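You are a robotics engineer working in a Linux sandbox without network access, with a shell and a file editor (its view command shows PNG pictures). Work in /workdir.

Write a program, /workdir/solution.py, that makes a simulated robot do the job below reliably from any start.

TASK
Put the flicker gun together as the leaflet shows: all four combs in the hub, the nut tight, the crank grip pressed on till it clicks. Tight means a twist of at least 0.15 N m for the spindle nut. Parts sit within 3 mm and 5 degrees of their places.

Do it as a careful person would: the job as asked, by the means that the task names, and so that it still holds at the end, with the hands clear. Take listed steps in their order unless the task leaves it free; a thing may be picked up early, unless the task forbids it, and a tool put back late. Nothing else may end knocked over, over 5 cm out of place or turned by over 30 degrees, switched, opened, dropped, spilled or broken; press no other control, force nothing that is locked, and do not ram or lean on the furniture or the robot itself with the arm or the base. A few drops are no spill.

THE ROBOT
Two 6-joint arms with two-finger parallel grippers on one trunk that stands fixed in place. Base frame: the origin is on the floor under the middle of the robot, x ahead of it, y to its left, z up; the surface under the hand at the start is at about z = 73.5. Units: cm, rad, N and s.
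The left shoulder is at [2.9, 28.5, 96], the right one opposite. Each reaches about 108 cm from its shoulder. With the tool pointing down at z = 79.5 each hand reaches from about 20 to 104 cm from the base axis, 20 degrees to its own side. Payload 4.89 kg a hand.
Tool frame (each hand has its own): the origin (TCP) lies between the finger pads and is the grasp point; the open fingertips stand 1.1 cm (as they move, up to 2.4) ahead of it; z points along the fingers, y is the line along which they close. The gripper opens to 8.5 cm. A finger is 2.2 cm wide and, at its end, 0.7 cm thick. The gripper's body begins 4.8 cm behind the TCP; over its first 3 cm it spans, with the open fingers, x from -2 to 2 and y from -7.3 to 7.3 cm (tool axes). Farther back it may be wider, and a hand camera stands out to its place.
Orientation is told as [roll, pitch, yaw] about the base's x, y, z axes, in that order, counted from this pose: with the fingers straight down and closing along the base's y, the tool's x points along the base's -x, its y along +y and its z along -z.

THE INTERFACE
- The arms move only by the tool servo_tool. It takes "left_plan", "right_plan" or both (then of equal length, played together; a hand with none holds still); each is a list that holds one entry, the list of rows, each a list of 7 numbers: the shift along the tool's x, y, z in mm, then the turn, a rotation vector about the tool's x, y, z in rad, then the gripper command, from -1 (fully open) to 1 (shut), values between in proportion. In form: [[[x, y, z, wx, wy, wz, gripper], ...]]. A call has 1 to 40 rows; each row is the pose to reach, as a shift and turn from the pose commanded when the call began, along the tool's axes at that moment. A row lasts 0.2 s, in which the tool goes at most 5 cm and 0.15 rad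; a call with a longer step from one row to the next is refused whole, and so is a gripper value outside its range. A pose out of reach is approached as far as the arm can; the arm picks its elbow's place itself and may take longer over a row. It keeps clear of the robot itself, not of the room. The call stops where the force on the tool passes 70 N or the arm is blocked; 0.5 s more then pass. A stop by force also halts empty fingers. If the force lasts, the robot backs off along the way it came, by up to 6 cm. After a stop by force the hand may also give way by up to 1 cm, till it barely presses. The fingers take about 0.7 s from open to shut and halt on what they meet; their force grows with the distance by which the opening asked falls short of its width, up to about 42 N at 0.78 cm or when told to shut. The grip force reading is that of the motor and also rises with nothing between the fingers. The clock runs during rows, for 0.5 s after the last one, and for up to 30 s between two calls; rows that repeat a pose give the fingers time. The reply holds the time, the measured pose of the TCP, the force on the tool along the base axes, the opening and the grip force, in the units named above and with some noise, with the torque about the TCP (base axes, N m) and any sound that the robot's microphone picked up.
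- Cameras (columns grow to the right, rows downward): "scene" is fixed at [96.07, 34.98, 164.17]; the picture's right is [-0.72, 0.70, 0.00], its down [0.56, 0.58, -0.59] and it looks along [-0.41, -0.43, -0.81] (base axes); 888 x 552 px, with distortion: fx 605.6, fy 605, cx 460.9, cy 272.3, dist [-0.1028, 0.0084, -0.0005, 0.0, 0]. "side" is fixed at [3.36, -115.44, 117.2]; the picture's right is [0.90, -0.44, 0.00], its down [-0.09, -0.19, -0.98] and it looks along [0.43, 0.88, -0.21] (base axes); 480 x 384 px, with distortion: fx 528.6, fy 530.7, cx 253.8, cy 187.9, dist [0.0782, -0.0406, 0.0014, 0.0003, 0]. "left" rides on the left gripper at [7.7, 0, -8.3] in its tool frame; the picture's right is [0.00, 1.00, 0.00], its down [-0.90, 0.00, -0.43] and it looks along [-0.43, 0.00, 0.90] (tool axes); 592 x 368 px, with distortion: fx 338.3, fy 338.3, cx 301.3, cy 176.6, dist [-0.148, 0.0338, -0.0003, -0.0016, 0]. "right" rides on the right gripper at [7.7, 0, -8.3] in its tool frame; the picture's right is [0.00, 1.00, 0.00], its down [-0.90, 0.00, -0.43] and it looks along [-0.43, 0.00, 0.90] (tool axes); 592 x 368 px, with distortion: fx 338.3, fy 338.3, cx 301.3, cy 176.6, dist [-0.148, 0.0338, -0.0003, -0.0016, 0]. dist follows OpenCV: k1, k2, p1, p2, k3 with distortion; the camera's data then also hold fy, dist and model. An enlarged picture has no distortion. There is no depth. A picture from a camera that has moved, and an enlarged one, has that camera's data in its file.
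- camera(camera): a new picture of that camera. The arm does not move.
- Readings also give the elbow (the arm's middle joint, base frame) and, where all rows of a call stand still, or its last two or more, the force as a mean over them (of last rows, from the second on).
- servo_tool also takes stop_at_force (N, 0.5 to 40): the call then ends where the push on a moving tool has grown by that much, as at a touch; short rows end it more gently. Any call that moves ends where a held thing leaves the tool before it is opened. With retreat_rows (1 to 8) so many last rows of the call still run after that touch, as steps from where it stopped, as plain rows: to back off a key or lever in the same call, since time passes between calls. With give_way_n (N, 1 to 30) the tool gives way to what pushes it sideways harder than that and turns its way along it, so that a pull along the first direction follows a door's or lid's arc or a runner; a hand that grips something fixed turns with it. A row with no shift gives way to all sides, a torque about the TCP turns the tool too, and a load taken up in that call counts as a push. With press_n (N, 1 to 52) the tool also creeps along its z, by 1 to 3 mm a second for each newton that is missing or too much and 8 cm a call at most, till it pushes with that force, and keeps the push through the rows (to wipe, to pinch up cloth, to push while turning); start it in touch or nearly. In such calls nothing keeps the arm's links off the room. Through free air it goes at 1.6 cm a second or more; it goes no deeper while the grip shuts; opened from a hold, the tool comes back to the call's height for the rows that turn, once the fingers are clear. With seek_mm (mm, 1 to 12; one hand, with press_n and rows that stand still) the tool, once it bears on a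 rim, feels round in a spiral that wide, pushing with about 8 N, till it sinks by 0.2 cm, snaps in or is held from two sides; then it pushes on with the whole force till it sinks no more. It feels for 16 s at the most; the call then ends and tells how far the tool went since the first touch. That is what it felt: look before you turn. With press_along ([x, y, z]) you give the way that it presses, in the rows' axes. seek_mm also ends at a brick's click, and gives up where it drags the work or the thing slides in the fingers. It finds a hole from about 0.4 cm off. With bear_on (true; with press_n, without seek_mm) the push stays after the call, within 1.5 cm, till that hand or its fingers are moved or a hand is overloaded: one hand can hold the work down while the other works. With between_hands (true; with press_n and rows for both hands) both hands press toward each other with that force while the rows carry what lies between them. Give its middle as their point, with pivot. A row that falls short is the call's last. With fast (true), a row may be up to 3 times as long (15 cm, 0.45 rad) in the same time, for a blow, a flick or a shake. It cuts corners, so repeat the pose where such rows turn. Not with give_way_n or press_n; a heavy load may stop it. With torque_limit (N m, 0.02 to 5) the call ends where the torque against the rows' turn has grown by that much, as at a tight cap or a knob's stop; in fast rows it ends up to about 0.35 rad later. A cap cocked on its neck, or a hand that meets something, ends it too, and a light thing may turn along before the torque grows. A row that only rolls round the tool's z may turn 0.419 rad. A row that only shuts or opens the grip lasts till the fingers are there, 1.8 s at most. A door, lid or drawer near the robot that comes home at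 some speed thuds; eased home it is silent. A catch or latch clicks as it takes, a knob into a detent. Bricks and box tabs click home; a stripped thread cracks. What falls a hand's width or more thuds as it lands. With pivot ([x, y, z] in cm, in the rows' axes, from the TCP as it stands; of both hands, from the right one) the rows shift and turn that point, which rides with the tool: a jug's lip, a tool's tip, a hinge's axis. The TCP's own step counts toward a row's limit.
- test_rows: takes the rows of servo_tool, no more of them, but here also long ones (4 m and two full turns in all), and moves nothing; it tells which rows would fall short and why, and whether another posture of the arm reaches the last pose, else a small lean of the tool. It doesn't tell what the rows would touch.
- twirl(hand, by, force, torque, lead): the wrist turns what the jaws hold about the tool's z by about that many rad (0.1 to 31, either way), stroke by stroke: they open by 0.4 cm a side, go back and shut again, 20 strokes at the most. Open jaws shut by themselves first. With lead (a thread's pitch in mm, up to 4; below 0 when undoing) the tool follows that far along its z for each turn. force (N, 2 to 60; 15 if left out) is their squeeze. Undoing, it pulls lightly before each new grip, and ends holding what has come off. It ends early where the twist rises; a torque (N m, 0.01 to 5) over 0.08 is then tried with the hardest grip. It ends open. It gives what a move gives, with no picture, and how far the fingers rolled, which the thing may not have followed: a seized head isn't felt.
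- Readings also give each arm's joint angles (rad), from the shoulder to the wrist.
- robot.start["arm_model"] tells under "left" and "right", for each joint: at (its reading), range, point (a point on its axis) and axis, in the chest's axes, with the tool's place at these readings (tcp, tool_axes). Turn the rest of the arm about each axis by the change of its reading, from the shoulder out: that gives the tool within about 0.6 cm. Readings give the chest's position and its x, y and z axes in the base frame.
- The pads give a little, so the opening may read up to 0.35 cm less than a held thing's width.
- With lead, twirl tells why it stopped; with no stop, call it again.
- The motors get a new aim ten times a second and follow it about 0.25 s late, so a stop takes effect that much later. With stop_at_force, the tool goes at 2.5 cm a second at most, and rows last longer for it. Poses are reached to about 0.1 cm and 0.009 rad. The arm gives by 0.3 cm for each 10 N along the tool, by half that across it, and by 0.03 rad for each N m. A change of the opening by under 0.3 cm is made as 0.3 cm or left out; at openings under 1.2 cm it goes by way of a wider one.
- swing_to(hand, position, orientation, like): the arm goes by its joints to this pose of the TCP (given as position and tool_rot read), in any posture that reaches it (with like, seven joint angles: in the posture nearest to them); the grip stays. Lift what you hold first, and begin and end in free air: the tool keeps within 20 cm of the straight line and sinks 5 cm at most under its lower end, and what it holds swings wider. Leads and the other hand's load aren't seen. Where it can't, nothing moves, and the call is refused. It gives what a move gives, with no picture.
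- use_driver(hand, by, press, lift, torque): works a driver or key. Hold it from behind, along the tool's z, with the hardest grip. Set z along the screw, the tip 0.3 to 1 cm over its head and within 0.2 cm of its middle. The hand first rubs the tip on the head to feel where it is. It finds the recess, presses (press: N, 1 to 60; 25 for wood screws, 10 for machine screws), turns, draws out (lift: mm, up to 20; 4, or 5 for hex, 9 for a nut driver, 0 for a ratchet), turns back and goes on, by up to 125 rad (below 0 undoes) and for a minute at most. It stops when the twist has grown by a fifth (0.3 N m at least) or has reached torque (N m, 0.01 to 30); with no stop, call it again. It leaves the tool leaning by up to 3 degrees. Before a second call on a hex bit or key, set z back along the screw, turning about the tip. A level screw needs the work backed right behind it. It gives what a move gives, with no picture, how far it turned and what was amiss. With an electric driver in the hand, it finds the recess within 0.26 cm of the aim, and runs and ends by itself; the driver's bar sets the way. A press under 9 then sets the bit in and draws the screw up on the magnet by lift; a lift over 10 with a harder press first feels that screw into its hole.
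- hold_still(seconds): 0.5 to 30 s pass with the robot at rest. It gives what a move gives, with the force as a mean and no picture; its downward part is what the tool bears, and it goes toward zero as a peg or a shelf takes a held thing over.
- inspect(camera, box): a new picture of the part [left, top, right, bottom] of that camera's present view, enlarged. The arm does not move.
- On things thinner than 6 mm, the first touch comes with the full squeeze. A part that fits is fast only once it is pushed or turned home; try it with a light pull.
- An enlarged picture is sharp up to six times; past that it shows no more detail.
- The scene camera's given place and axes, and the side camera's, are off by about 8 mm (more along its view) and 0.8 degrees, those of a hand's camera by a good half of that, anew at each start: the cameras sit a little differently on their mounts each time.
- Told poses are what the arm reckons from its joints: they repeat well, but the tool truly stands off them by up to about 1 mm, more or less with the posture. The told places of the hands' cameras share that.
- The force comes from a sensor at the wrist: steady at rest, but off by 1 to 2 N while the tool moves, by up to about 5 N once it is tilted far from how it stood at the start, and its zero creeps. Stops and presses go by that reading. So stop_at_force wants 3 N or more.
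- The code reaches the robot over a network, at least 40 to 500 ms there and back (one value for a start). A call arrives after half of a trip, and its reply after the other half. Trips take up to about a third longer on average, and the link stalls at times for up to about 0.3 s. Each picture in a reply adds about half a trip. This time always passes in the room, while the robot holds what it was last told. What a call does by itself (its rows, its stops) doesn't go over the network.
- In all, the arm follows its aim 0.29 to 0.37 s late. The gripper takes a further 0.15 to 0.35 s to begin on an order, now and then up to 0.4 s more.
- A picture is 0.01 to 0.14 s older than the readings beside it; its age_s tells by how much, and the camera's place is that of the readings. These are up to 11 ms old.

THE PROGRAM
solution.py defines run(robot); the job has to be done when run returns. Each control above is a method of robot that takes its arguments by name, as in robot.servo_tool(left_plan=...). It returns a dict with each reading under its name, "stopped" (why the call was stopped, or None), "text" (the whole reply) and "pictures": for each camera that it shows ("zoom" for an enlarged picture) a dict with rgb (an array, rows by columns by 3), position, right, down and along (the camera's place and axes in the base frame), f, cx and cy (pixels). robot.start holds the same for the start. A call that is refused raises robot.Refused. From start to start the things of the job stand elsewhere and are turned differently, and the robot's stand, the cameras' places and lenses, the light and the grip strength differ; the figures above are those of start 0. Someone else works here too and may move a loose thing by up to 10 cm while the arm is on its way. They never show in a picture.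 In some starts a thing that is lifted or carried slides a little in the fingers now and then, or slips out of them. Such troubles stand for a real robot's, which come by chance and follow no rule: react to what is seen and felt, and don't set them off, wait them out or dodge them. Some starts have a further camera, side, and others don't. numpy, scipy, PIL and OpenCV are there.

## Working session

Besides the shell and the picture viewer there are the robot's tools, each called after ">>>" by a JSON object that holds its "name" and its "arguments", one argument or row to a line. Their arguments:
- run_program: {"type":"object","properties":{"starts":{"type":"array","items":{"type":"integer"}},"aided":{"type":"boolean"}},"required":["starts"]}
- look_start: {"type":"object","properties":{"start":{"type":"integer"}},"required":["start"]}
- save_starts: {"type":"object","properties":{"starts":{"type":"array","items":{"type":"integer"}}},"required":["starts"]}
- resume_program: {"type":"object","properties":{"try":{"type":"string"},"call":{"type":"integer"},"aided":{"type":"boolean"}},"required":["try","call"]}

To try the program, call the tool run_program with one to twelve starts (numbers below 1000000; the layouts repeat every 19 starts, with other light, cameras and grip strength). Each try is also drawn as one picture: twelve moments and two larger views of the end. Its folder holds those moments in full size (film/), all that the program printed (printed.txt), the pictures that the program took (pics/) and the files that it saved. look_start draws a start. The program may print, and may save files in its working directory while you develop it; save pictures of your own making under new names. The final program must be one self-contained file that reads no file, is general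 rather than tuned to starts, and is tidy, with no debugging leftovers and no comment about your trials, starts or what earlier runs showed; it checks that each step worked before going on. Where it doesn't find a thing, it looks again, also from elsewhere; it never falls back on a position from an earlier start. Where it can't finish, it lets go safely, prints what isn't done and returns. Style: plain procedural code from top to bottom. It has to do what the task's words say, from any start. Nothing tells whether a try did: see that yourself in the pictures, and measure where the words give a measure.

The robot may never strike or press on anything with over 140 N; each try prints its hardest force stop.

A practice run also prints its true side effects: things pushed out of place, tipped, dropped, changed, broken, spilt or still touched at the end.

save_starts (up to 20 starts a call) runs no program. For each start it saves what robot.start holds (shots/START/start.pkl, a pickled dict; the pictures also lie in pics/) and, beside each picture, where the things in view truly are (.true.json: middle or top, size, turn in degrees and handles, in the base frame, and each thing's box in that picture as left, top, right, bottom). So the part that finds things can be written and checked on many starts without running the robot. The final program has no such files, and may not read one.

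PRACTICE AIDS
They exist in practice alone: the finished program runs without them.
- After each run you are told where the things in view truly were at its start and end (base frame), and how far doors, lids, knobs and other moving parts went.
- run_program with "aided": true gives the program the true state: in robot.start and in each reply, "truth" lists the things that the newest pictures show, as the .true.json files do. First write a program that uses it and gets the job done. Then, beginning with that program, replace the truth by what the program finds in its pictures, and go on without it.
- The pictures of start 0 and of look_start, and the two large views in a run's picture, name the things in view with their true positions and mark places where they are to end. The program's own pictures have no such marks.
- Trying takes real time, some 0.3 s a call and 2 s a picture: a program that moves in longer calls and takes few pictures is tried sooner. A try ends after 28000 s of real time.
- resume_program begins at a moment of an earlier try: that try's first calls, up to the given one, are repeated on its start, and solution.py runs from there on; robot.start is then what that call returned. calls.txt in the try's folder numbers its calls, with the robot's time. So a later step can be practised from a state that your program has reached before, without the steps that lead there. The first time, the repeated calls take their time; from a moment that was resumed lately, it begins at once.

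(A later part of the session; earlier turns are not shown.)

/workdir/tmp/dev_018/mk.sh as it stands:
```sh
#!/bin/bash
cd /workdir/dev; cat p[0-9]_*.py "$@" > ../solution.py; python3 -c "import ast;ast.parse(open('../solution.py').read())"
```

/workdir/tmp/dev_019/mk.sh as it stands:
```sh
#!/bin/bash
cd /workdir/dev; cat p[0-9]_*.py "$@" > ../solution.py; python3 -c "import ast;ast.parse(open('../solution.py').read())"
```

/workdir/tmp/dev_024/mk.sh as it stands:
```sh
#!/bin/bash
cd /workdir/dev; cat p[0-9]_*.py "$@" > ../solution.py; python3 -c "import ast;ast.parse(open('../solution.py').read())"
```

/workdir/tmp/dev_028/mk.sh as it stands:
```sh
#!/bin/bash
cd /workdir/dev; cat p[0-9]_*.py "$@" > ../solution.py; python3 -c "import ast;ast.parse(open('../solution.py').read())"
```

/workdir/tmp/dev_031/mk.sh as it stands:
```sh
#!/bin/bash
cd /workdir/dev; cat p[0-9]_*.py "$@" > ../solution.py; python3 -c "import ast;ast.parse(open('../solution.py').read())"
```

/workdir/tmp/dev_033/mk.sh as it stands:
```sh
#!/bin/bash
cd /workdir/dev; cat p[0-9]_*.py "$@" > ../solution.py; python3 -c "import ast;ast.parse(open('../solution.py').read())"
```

```bash
cd /workdir; dev/mk.sh; wc -l solution.py; awk 'length>120{print FILENAME": "FNR}' solution.py; grep -nE "open\(|pickle|truth|imwrite|DBG" solution.py; diff tmp/solution_033.py solution.py; md5sum solution.py; cp solution.py tmp/solution_036.py
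```

```text
1676 solution.py
780,782c780,782
< # For each part: the lowest place on it for a fingertip, the steepest pitch of the hand on it, and the holds,
< # best first. A hold is the point (x, z) that the fingers close on and how far their tips pass it.
< HOLDS = {"hub": (0, 1.9, [(0, 7.0, 1.1), (0, 7.3, 0.6), (0, 5.8, 0.4), (0, 4.6, 0.4)]),
---
> # For each part: the lowest place on it for a fingertip, the steepest pitch of the hand on it for putting it on, and
> # the holds, best first. A hold is the point (x, z) that the fingers close on and how far their tips pass it.
> HOLDS = {"hub": (0, 1.1, [(0, 7.0, 1.1), (0, 7.3, 0.6), (0, 5.8, 0.4), (0, 4.6, 0.4)]),
784c784
<          "roller": (0, 1.9, [(0, 7.2, 1.2), (0, 6.5, 0.2), (0, 6.5, -0.1), (0, 4.8, 0.2)]),
---
>          "roller": (0, 1.1, [(0, 7.2, 1.2), (0, 6.5, 0.2), (0, 6.5, -0.1), (0, 4.8, 0.2)]),
787,788c787,788
<          "nut": (0.1, 1.9, [(0, 1.1, 0.65), (0, 1.1, 0.4), (0, 1.2, 0.25)]),
<          "grip": (0, 1.9, [(0, 3.7, 1.1), (0, 3.7, 0.75), (0, 3.8, 0.4)])}
---
>          "nut": (0.1, 0, [(0, 1.1, 0.65), (0, 1.1, 0.4), (0, 1.2, 0.25)]),
>          "grip": (0, 1.1, [(0, 3.7, 1.1), (0, 3.7, 0.75), (0, 3.8, 0.4)])}
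798c798
< def holds_on(name, upturned):
---
> def holds_on(name, upturned, to_seat):
801a802
>     steps = (steepest if to_seat else 1.9) // 0.09
803c804
<         for pitch in 0.09 * np.arange(-(steepest // 0.09), steepest // 0.09 + 1):
---
>         for pitch in 0.09 * np.arange(-steps, steps + 1):
809c810,811
<                 if (high_enough or only_while_lying) and gap(body, gripper_hulls(opening)) > 0.25:
---
>                 clear = gap(body, gripper_hulls(opening)) > 0.25 and gap(body, gripper_hulls(width)) > -0.15
>                 if clear and (high_enough or only_while_lying):
827c829
< def grasps_on(thing):
---
> def grasps_on(thing, to_seat):
832c834
<     poses, costs = holds_on(name, name in UPTURNED_HOLDS and upward[2] < -0.5)
---
>     poses, costs = holds_on(name, name in UPTURNED_HOLDS and upward[2] < -0.5, to_seat)
850c852
< def plan(thing, cloud, goals, approach, square_on=False):
---
> def plan(thing, cloud, goals, approach, to_seat):
852c854
<     kind, grasps, costs = grasps_on(thing)
---
>     kind, grasps, costs = grasps_on(thing, to_seat)
859,860d860
<     if square_on:
<         costs = np.where(grasps[:, 2, 2] < -0.9999, costs, np.inf)
883c883
< def plan_either_end(thing, goals, approach, square_on=False):
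---
> def plan_either_end(thing, goals, approach, to_seat):
887c887
<     plans = [plan({"name": name, "pose": pose}, cloud, goals, approach, square_on) for pose in poses]
---
>     plans = [plan({"name": name, "pose": pose}, cloud, goals, approach, to_seat) for pose in poses]
1547c1547
<     choice = plan_either_end(thing, seats, ENTRIES[name][0] + 0.5, name == "nut")
---
>     choice = plan_either_end(thing, seats, ENTRIES[name][0] + 0.5, to_seat=True)
1552c1552,1553
<         choice = plan_either_end(thing, [resting(name, rest, place, k * PI / 12) for k in range(24)], 5)
---
>         goals = [resting(name, rest, place, k * PI / 12) for k in range(24)]
>         choice = plan_either_end(thing, goals, 5, to_seat=False)
f095ac16c6c472f128f8398df573e060  solution.py
```

>>> {"name": "run_program", "arguments": {
  "starts": [186,187,188,189,190,191,192,193,194,195,196,197],
  "aided": false
}}

```text
start 186: the program ran to its end; ended at 1305 s after 466 calls; force stops 0; side effects: none; picture: runs/036_start186/film.png
truly, at the start (base frame, cm): slotted hub middle [71.1, -29.1, 78.6], turned 99.0 degrees; spring comb middle [82.0, -31.9, 78.5], turned -90.0 degrees; spring comb middle [82.0, -43.9, 78.5], turned -90.0 degrees; spring comb middle [89.5, -31.9, 78.5], turned -90.0 degrees; spring comb middle [89.5, -43.9, 78.5], turned -90.0 degrees; flick roller middle [71.0, -41.0, 78.6], turned -90.0 degrees; side cover middle [86.9, 17.9, 76.0], turned 24.0 degrees; crank middle [66.8, 20.2, 75.5], turned -179.0 degrees; spindle nut middle [66.5, 28.7, 75.2], turned 164.0 degrees; crank grip middle [63.2, -50.1, 75.8], turned 167.0 degrees
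truly, at the end (base frame, cm): slotted hub middle [80.4, -9.0, 78.9], turned 91.0 degrees; spring comb middle [76.6, -9.1, 78.9], turned -179.0 degrees; spring comb middle [80.4, -12.8, 78.9], turned -89.0 degrees; spring comb middle [80.3, -5.3, 78.9], turned 91.0 degrees; spring comb middle [84.2, -8.9, 78.9], turned 1.0 degrees; flick roller middle [74.2, -5.6, 78.9], turned 16.0 degrees; side cover middle [78.7, -9.0, 84.1], turned -90.0 degrees; crank middle [83.3, -9.0, 86.1], turned 0.0 degrees; spindle nut middle [80.4, -9.0, 87.6], turned -17.0 degrees; crank grip middle [86.5, -9.0, 88.5], turned 127.0 degrees
The flicker gun is put together.

start 187: the program ran to its end; ended at 1135 s after 440 calls; force stops 0; side effects: none; picture: runs/036_start187/film.png
truly, at the start (base frame, cm): slotted hub middle [50.1, -3.3, 78.6], turned 81.0 degrees; spring comb middle [67.0, -26.8, 78.5], turned -90.0 degrees; spring comb middle [67.0, -38.8, 78.5], turned -90.0 degrees; spring comb middle [74.5, -26.8, 78.5], turned -90.0 degrees; spring comb middle [74.5, -38.8, 78.5], turned -90.0 degrees; flick roller middle [56.0, -36.0, 78.6], turned -90.0 degrees; side cover middle [71.9, 29.7, 76.0], turned -51.0 degrees; crank middle [53.4, 34.3, 75.5], turned 171.0 degrees; spindle nut middle [32.6, 21.0, 74.3], turned -38.0 degrees; crank grip middle [50.5, -41.1, 75.8], turned -47.0 degrees; gun drum middle [63.9, -6.6, 81.1], turned -90.0 degrees; flicker gun work board middle [65.0, -4.0, 74.9], turned -90.0 degrees
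truly, at the end (base frame, cm): slotted hub middle [65.6, -3.9, 78.9], turned 89.0 degrees; spring comb middle [61.8, -3.9, 78.9], turned 179.0 degrees; spring comb middle [65.5, -7.7, 78.9], turned -91.0 degrees; spring comb middle [69.3, -3.9, 78.9], turned -1.0 degrees; spring comb middle [65.5, -0.2, 78.9], turned 89.0 degrees; flick roller middle [59.4, -0.5, 78.9], turned 0.0 degrees; side cover middle [63.9, -3.9, 84.1], turned -90.0 degrees; crank middle [68.4, -3.9, 86.1], turned -1.0 degrees; spindle nut middle [65.5, -3.9, 87.6], turned 170.0 degrees; crank grip middle [71.7, -4.0, 88.5], turned -150.0 degrees
The flicker gun is put together.

start 188: the program ran to its end; ended at 1306 s after 516 calls; force stops 0; side effects: none; picture: runs/036_start188/film.png
truly, at the start (base frame, cm): slotted hub middle [54.2, -33.1, 78.6], turned 94.0 degrees; spring comb middle [67.0, -11.8, 78.5], turned -90.0 degrees; spring comb middle [67.0, -23.8, 78.5], turned -90.0 degrees; spring comb middle [74.5, -11.8, 78.5], turned -90.0 degrees; spring comb middle [74.5, -23.8, 78.5], turned -90.0 degrees; flick roller middle [56.0, -21.0, 78.6], turned -90.0 degrees; side cover middle [67.1, 35.0, 76.0], turned 159.0 degrees; crank middle [50.6, 49.2, 75.5], turned -104.0 degrees; spindle nut middle [45.5, 6.6, 74.6], turned -63.0 degrees; crank grip middle [58.8, -25.5, 75.8], turned -51.0 degrees; gun drum middle [63.9, 8.4, 81.1], turned -90.0 degrees; flicker gun work board middle [65.0, 11.0, 74.9], turned -90.0 degrees; leaflet middle [95.1, 5.2, 86.8], turned -90.0 degrees
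truly, at the end (base frame, cm): slotted hub middle [65.6, 11.0, 78.9], turned 89.0 degrees; spring comb middle [65.6, 14.8, 78.9], turned 89.0 degrees; spring comb middle [61.8, 11.0, 78.9], turned 179.0 degrees; spring comb middle [69.3, 11.0, 78.9], turned -1.0 degrees; spring comb middle [65.4, 7.3, 78.9], turned -91.0 degrees; flick roller middle [59.5, 14.5, 78.9], turned -16.0 degrees; side cover middle [64.1, 10.9, 84.1], turned -90.0 degrees; crank middle [68.5, 11.0, 86.1], turned -1.0 degrees; spindle nut middle [65.6, 11.0, 87.6], turned 138.0 degrees; crank grip middle [71.7, 11.0, 88.5], turned -130.0 degrees
While fitting the cover: the held part slipped from the fingers.
The flicker gun is put together.

start 189: the program ran to its end; ended at 1271 s after 446 calls; force stops 0; side effects: none; picture: runs/036_start189/film.png
truly, at the start (base frame, cm): slotted hub middle [50.8, 6.5, 77.7], turned 89.0 degrees; spring comb middle [77.0, -11.8, 78.5], turned -90.0 degrees; spring comb middle [77.0, -23.8, 78.5], turned -90.0 degrees; spring comb middle [84.5, -11.9, 78.5], turned -90.0 degrees; spring comb middle [84.5, -23.9, 78.5], turned -90.0 degrees; flick roller middle [66.0, -21.0, 78.6], turned -90.0 degrees; side cover middle [83.6, 43.0, 76.0], turned -2.0 degrees; crank middle [59.5, 31.0, 75.5], turned -81.0 degrees; spindle nut middle [61.7, 1.8, 75.2], turned 1.0 degrees; crank grip middle [63.2, -7.9, 75.8], turned -42.0 degrees; gun drum middle [73.9, 8.4, 81.1], turned -90.0 degrees; flicker gun work board middle [75.0, 11.0, 74.9], turned -90.0 degrees
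truly, at the end (base frame, cm): slotted hub middle [75.5, 11.0, 78.9], turned 90.0 degrees; spring comb middle [75.5, 14.8, 78.9], turned 90.0 degrees; spring comb middle [79.3, 11.0, 78.9], turned 0.0 degrees; spring comb middle [71.7, 10.9, 78.9], turned -180.0 degrees; spring comb middle [75.5, 7.3, 78.9], turned -90.0 degrees; flick roller middle [69.3, 14.4, 78.9], turned -1.0 degrees; side cover middle [73.8, 11.1, 84.1], turned -90.0 degrees; crank middle [78.4, 11.0, 86.1], turned -1.0 degrees; spindle nut middle [75.5, 11.1, 87.6], turned 163.0 degrees; crank grip middle [81.6, 11.0, 88.5], turned 157.0 degrees
The flicker gun is put together.

start 190: the program ran to its end; ended at 1485 s after 522 calls; force stops 0; side effects: none; picture: runs/036_start190/film.png
truly, at the start (base frame, cm): slotted hub middle [44.0, -16.5, 77.7], turned 80.0 degrees; spring comb middle [67.0, -26.8, 78.5], turned -90.0 degrees; spring comb middle [67.0, -38.8, 78.5], turned -90.0 degrees; spring comb middle [74.5, -26.8, 78.5], turned -90.0 degrees; spring comb middle [74.5, -38.8, 78.5], turned -90.0 degrees; flick roller middle [56.0, -36.0, 78.6], turned -90.0 degrees; side cover middle [65.5, 26.2, 76.0], turned -113.0 degrees; crank middle [45.8, 12.3, 75.2], turned -78.0 degrees; spindle nut middle [48.6, 22.2, 75.2], turned 175.0 degrees; crank grip middle [56.8, -22.2, 75.8], turned -120.0 degrees; gun drum middle [63.9, -6.6, 81.1], turned -90.0 degrees; flicker gun work board middle [65.0, -4.0, 74.9], turned -90.0 degrees
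truly, at the end (base frame, cm): slotted hub middle [65.6, -3.9, 78.9], turned 91.0 degrees; spring comb middle [61.8, -4.1, 78.9], turned -179.0 degrees; spring comb middle [65.7, -7.7, 78.9], turned -89.0 degrees; spring comb middle [65.5, -0.2, 78.9], turned 91.0 degrees; spring comb middle [69.3, -3.8, 78.9], turned 1.0 degrees; flick roller middle [59.4, -0.5, 78.9], turned 16.0 degrees; side cover middle [64.0, -3.9, 84.1], turned -90.0 degrees; crank middle [68.5, -4.0, 86.1], turned 0.0 degrees; spindle nut middle [65.6, -3.9, 87.6], turned 25.0 degrees; crank grip middle [71.7, -4.0, 88.5], turned -142.0 degrees
While fitting the hub: the hub is no longer where it was seen.
The flicker gun is put together.

start 191: the program ran to its end; ended at 1745 s after 663 calls; force stops 0; side effects: none; picture: runs/036_start191/film.png
truly, at the start (base frame, cm): slotted hub middle [48.6, -16.6, 78.6], turned 53.0 degrees; spring comb middle [67.0, -26.8, 78.5], turned -90.0 degrees; spring comb middle [67.0, -38.8, 78.5], turned -90.0 degrees; spring comb middle [74.5, -26.8, 78.5], turned -90.0 degrees; spring comb middle [74.5, -38.8, 78.5], turned -90.0 degrees; flick roller middle [56.0, -36.0, 78.6], turned -90.0 degrees; side cover middle [70.4, 22.1, 76.0], turned -78.0 degrees; crank middle [50.0, 22.1, 76.3], turned 111.0 degrees; spindle nut middle [48.4, 33.0, 75.2], turned 57.0 degrees; crank grip middle [51.5, -42.3, 75.8], turned 45.0 degrees; gun drum middle [63.9, -6.6, 81.1], turned -90.0 degrees; flicker gun work board middle [65.0, -4.0, 74.9], turned -90.0 degrees
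truly, at the end (base frame, cm): slotted hub middle [65.4, -4.0, 78.9], turned 91.0 degrees; spring comb middle [65.4, -7.8, 78.9], turned -89.0 degrees; spring comb middle [61.6, -4.1, 78.9], turned -179.0 degrees; spring comb middle [69.1, -3.9, 78.9], turned 1.0 degrees; spring comb middle [65.3, -0.2, 78.9], turned 91.0 degrees; flick roller middle [59.3, -0.6, 78.9], turned 13.0 degrees; side cover middle [63.7, -4.1, 84.1], turned -90.0 degrees; crank middle [68.3, -4.0, 86.1], turned 0.0 degrees; spindle nut middle [65.3, -4.0, 87.6], turned -97.0 degrees; crank grip middle [71.5, -4.0, 88.5], turned 102.0 degrees
While fitting the hub: the held part slipped from the fingers.
While fitting the cover: the held part slipped from the fingers.
While fitting the nut: the fingers read 0.0 cm, so they don't hold the nut properly.
The flicker gun is put together.

start 192: the program ran to its end; ended at 1125 s after 434 calls; force stops 0; side effects: none; picture: runs/036_start192/film.png
truly, at the start (base frame, cm): slotted hub middle [58.7, -11.5, 78.6], turned -48.0 degrees; spring comb middle [67.0, -11.8, 78.5], turned -90.0 degrees; spring comb middle [67.0, -23.8, 78.5], turned -90.0 degrees; spring comb middle [74.5, -11.8, 78.5], turned -90.0 degrees; spring comb middle [74.5, -23.8, 78.5], turned -90.0 degrees; flick roller middle [56.0, -21.0, 78.6], turned -90.0 degrees; side cover middle [70.8, 45.0, 76.0], turned 15.0 degrees; crank middle [49.3, 49.1, 75.5], turned -139.0 degrees; spindle nut middle [54.5, 24.7, 75.2], turned -144.0 degrees; crank grip middle [45.4, -27.9, 75.2], turned -124.0 degrees; gun drum middle [63.9, 8.4, 81.1], turned -90.0 degrees; flicker gun work board middle [65.0, 11.0, 74.9], turned -90.0 degrees;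 leaflet middle [95.4, 12.1, 86.8], turned -91.0 degrees
truly, at the end (base frame, cm): slotted hub middle [65.5, 11.1, 78.9], turned 0.0 degrees; spring comb middle [61.7, 11.1, 78.9], turned -180.0 degrees; spring comb middle [65.4, 7.3, 78.9], turned -90.0 degrees; spring comb middle [69.2, 11.1, 78.9], turned 0.0 degrees; spring comb middle [65.4, 14.8, 78.9], turned 90.0 degrees; flick roller middle [59.4, 14.5, 78.9], turned -16.0 degrees; side cover middle [63.9, 11.1, 84.1], turned -90.0 degrees; crank middle [68.4, 11.1, 86.1], turned 0.0 degrees; spindle nut middle [65.4, 11.1, 87.6], turned 60.0 degrees; crank grip middle [71.6, 11.1, 88.5], turned 158.0 degrees
The flicker gun is put together.

start 193: the program ran to its end; ended at 1706 s after 641 calls; force stops 0; side effects: none; picture: runs/036_start193/film.png
truly, at the start (base frame, cm): slotted hub middle [40.7, -9.2, 77.7], turned -50.0 degrees; spring comb middle [67.0, -21.8, 78.5], turned -90.0 degrees; spring comb middle [67.0, -33.8, 78.5], turned -90.0 degrees; spring comb middle [74.5, -21.8, 78.5], turned -90.0 degrees; spring comb middle [74.5, -33.8, 78.5], turned -90.0 degrees; flick roller middle [56.0, -31.0, 78.6], turned -90.0 degrees; side cover middle [68.4, 28.4, 76.0], turned -87.0 degrees; crank middle [55.2, 38.2, 75.5], turned -85.0 degrees; spindle nut middle [33.2, 14.9, 74.3], turned -22.0 degrees; crank grip middle [55.0, -45.8, 75.4], turned -169.0 degrees; gun drum middle [63.9, -1.6, 81.1], turned -90.0 degrees; flicker gun work board middle [65.0, 1.0, 74.9], turned -90.0 degrees; leaflet middle [95.9, 5.5, 86.8], turned -88.0 degrees
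truly, at the end (base frame, cm): slotted hub middle [65.6, 1.1, 78.9], turned -90.0 degrees; spring comb middle [61.8, 1.0, 78.9], turned -180.0 degrees; spring comb middle [65.5, -2.7, 78.9], turned -90.0 degrees; spring comb middle [69.3, 1.0, 78.9], turned 0.0 degrees; spring comb middle [65.6, 4.8, 78.9], turned 90.0 degrees; flick roller middle [59.4, 4.5, 78.9], turned 0.0 degrees; side cover middle [64.0, 1.0, 84.1], turned -90.0 degrees; crank middle [68.5, 1.0, 86.1], turned 0.0 degrees; spindle nut middle [65.6, 1.0, 87.6], turned -160.0 degrees; crank grip middle [71.7, 1.0, 88.5], turned -119.0 degrees
While fitting the comb: the held part slipped from the fingers.
The flicker gun is put together.

start 194: the program ran to its end; ended at 1430 s after 530 calls; force stops 0; side effects: none; picture: runs/036_start194/film.png
truly, at the start (base frame, cm): slotted hub middle [70.4, -7.6, 78.6], turned 173.0 degrees; spring comb middle [82.0, -11.9, 78.5], turned -90.0 degrees; spring comb middle [82.0, -23.9, 78.5], turned -90.0 degrees; spring comb middle [89.5, -11.9, 78.5], turned -90.0 degrees; spring comb middle [89.5, -23.9, 78.5], turned -90.0 degrees; flick roller middle [71.0, -21.0, 78.6], turned -90.0 degrees; side cover middle [85.6, 36.2, 76.0], turned -76.0 degrees; crank middle [66.5, 35.5, 76.2], turned 31.0 degrees; spindle nut middle [72.2, 23.8, 75.2], turned -91.0 degrees; crank grip middle [67.6, -26.6, 75.8], turned -43.0 degrees; gun drum middle [78.9, 8.4, 81.1], turned -90.0 degrees
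truly, at the end (base frame, cm): slotted hub middle [80.5, 11.0, 78.9], turned -180.0 degrees; spring comb middle [84.3, 11.0, 78.9], turned 0.0 degrees; spring comb middle [80.5, 14.7, 78.9], turned 90.0 degrees; spring comb middle [80.6, 7.2, 78.9], turned -90.0 degrees; spring comb middle [76.8, 10.9, 78.9], turned -180.0 degrees; flick roller middle [74.4, 14.4, 78.9], turned -21.0 degrees; side cover middle [79.0, 10.9, 84.1], turned -91.0 degrees; crank middle [83.5, 10.9, 86.1], turned -1.0 degrees; spindle nut middle [80.6, 11.0, 87.6], turned -178.0 degrees; crank grip middle [86.7, 10.8, 88.5], turned 180.0 degrees
While fitting the hub: the hub is no longer where it was seen.
The flicker gun is put together.

start 195: the program ran to its end; ended at 1304 s after 492 calls; force stops 0; side effects: none; picture: runs/036_start195/film.png
truly, at the start (base frame, cm): slotted hub middle [63.5, -25.7, 78.6], turned 149.0 degrees; spring comb middle [77.0, -26.8, 78.5], turned -90.0 degrees; spring comb middle [77.0, -38.8, 78.5], turned -90.0 degrees; spring comb middle [84.5, -26.9, 78.5], turned -90.0 degrees; spring comb middle [84.5, -38.9, 78.5], turned -90.0 degrees; flick roller middle [66.0, -36.0, 78.6], turned -90.0 degrees; side cover middle [82.2, 32.3, 75.9], turned 151.0 degrees; crank middle [65.7, 16.6, 75.5], turned 72.0 degrees; spindle nut middle [41.8, 5.9, 74.3], turned -129.0 degrees; crank grip middle [57.2, -42.6, 75.7], turned 124.0 degrees; gun drum middle [73.9, -6.6, 81.1], turned -90.0 degrees
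truly, at the end (base frame, cm): slotted hub middle [75.4, -3.9, 78.9], turned 179.0 degrees; spring comb middle [71.6, -3.9, 78.9], turned 179.0 degrees; spring comb middle [75.4, -7.7, 78.9], turned -91.0 degrees; spring comb middle [79.2, -4.0, 78.9], turned -1.0 degrees; spring comb middle [75.5, -0.2, 78.9], turned 89.0 degrees; flick roller middle [69.3, -0.6, 78.9], turned 16.0 degrees; side cover middle [73.8, -3.9, 84.1], turned -90.0 degrees; crank middle [78.3, -3.9, 86.1], turned 0.0 degrees; spindle nut middle [75.4, -4.0, 87.6], turned 91.0 degrees; crank grip middle [81.6, -3.9, 88.5], turned 103.0 degrees
While fitting the crank: the crank is no longer where it was seen.
The flicker gun is put together.

start 196: the program ran to its end; ended at 1147 s after 443 calls; force stops 0; side effects: none; picture: runs/036_start196/film.png
truly, at the start (base frame, cm): slotted hub middle [68.1, -23.6, 78.6], turned 150.0 degrees; spring comb middle [77.0, -21.8, 78.5], turned -90.0 degrees; spring comb middle [77.0, -33.8, 78.5], turned -90.0 degrees; spring comb middle [84.5, -21.9, 78.5], turned -90.0 degrees; spring comb middle [84.5, -33.9, 78.5], turned -90.0 degrees; flick roller middle [66.0, -31.0, 78.6], turned -90.0 degrees; side cover middle [82.0, 33.1, 76.0], turned -118.0 degrees; crank middle [56.9, 35.7, 75.5], turned -168.0 degrees; spindle nut middle [66.9, 28.6, 75.2], turned -59.0 degrees; crank grip middle [65.4, -42.1, 75.8], turned 66.0 degrees; gun drum middle [73.9, -1.6, 81.1], turned -90.0 degrees; flicker gun work board middle [75.0, 1.0, 74.9], turned -90.0 degrees
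truly, at the end (base frame, cm): slotted hub middle [75.4, 1.0, 78.9], turned 179.0 degrees; spring comb middle [75.4, -2.8, 78.9], turned -91.0 degrees; spring comb middle [71.7, 1.1, 78.9], turned 179.0 degrees; spring comb middle [79.2, 0.9, 78.9], turned -1.0 degrees; spring comb middle [75.4, 4.8, 78.9], turned 89.0 degrees; flick roller middle [69.4, 4.4, 78.9], turned 0.0 degrees; side cover middle [73.8, 0.9, 84.1], turned -90.0 degrees; crank middle [78.4, 1.0, 86.1], turned 0.0 degrees; spindle nut middle [75.5, 1.0, 87.6], turned 142.0 degrees; crank grip middle [81.6, 1.0, 88.5], turned 127.0 degrees
The flicker gun is put together.

start 197: the program ran to its end; ended at 1802 s after 683 calls; force stops 0; side effects: none; picture: runs/036_start197/film.png
truly, at the start (base frame, cm): slotted hub middle [54.0, -33.3, 78.6], turned -62.0 degrees; spring comb middle [72.0, -16.8, 78.5], turned -90.0 degrees; spring comb middle [72.0, -28.8, 78.5], turned -90.0 degrees; spring comb middle [79.5, -16.8, 78.5], turned -90.0 degrees; spring comb middle [79.5, -28.8, 78.5], turned -90.0 degrees; flick roller middle [61.0, -26.0, 78.6], turned -90.0 degrees; side cover middle [75.9, 37.9, 76.0], turned 63.0 degrees; crank middle [56.4, 32.3, 76.3], turned -105.0 degrees; spindle nut middle [38.9, 26.3, 74.3], turned 16.0 degrees; crank grip middle [54.7, -5.7, 75.8], turned -7.0 degrees; gun drum middle [68.9, 3.4, 81.1], turned -90.0 degrees; flicker gun work board middle [70.0, 6.0, 74.9], turned -90.0 degrees
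truly, at the end (base frame, cm): slotted hub middle [70.6, 6.0, 78.9], turned 1.0 degrees; spring comb middle [70.8, 2.2, 78.9], turned -89.0 degrees; spring comb middle [66.8, 5.8, 78.9], turned -179.0 degrees; spring comb middle [74.4, 6.1, 78.9], turned 1.0 degrees; spring comb middle [70.6, 9.7, 78.9], turned 91.0 degrees; flick roller middle [64.4, 9.4, 78.9], turned -1.0 degrees; side cover middle [68.9, 6.0, 84.1], turned -91.0 degrees; crank middle [73.5, 6.0, 86.1], turned -1.0 degrees; spindle nut middle [70.6, 6.0, 87.6], turned -141.0 degrees; crank grip middle [76.7, 5.9, 88.5], turned -151.0 degrees
While fitting the hub: the held part slipped from the fingers.
While fitting the nut: the held part slipped from the fingers.
While fitting the nut: the fingers read 2.11 cm, so they don't hold the nut properly.
The flicker gun is put together.
```

View /workdir/runs/036_start197/film.png

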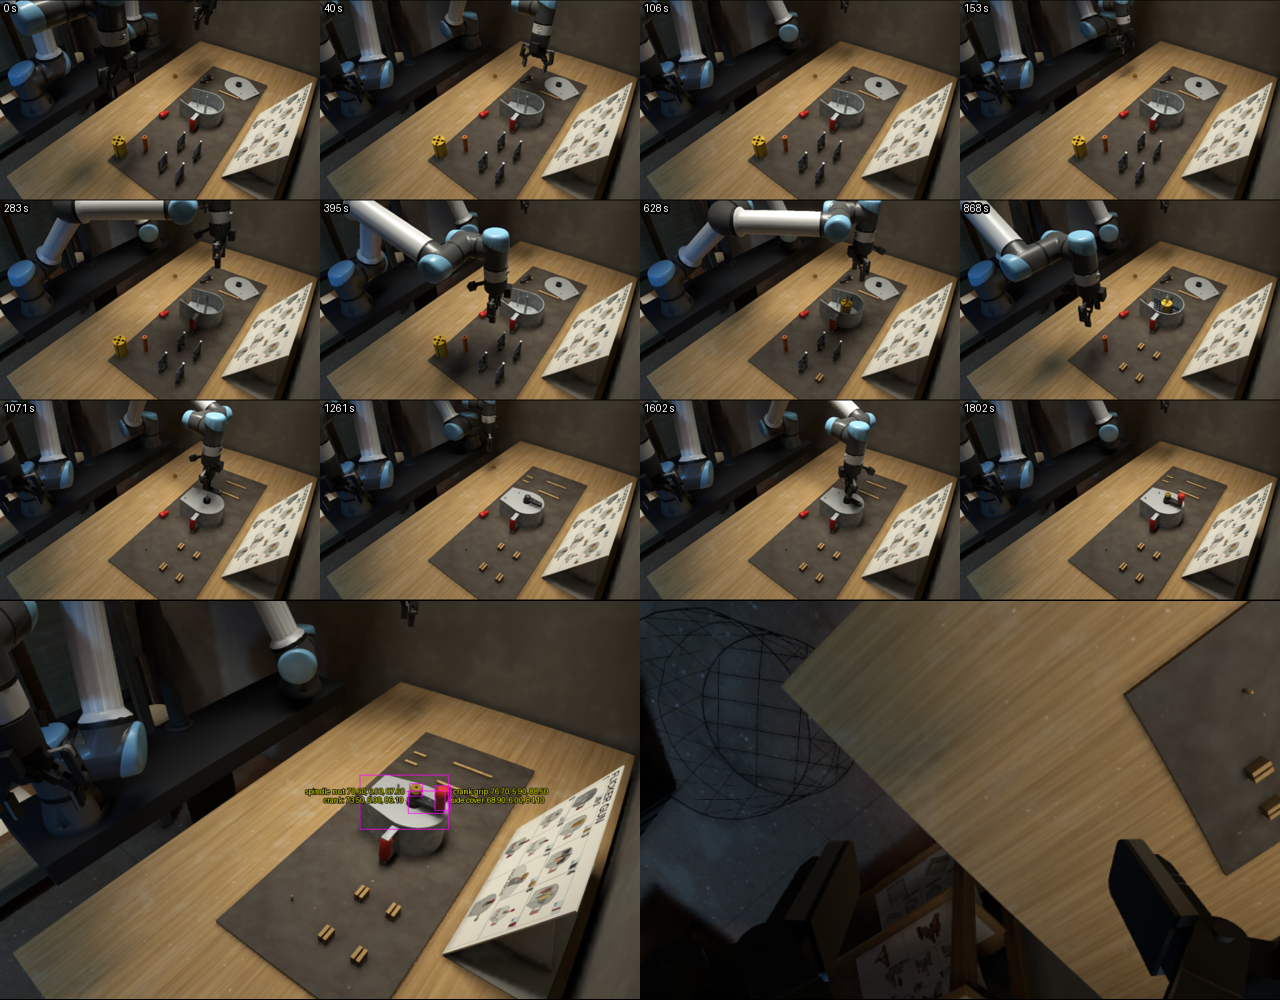

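```bash
cd /workdir; md5sum solution.py runs/036_start197/solution.py; grep -nE "open\(|pickle|truth|imwrite|DBG" solution.py; for d in runs/036_start*; do echo "$(basename $d): $(tr '\n' '|' < $d/printed.txt)"; done
```

```text
f095ac16c6c472f128f8398df573e060  solution.py
f095ac16c6c472f128f8398df573e060  runs/036_start197/solution.py
036_start186: The flicker gun is put together.|
036_start187: The flicker gun is put together.|
036_start188: While fitting the cover: the held part slipped from the fingers.|The flicker gun is put together.|
036_start189: The flicker gun is put together.|
036_start190: While fitting the hub: the hub is no longer where it was seen.|The flicker gun is put together.|
036_start191: While fitting the hub: the held part slipped from the fingers.|While fitting the cover: the held part slipped from the fingers.|While fitting the nut: the fingers read 0.0 cm, so they don't hold the nut properly.|The flicker gun is put together.|
036_start192: The flicker gun is put together.|
036_start193: While fitting the comb: the held part slipped from the fingers.|The flicker gun is put together.|
036_start194: While fitting the hub: the hub is no longer where it was seen.|The flicker gun is put together.|
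036_start195: While fitting the crank: the crank is no longer where it was seen.|The flicker gun is put together.|
036_start196: The flicker gun is put together.|
036_start197: While fitting the hub: the held part slipped from the fingers.|While fitting the nut: the held part slipped from the fingers.|While fitting the nut: the fingers read 2.11 cm, so they don't hold the nut properly.|The flicker gun is put together.|
```

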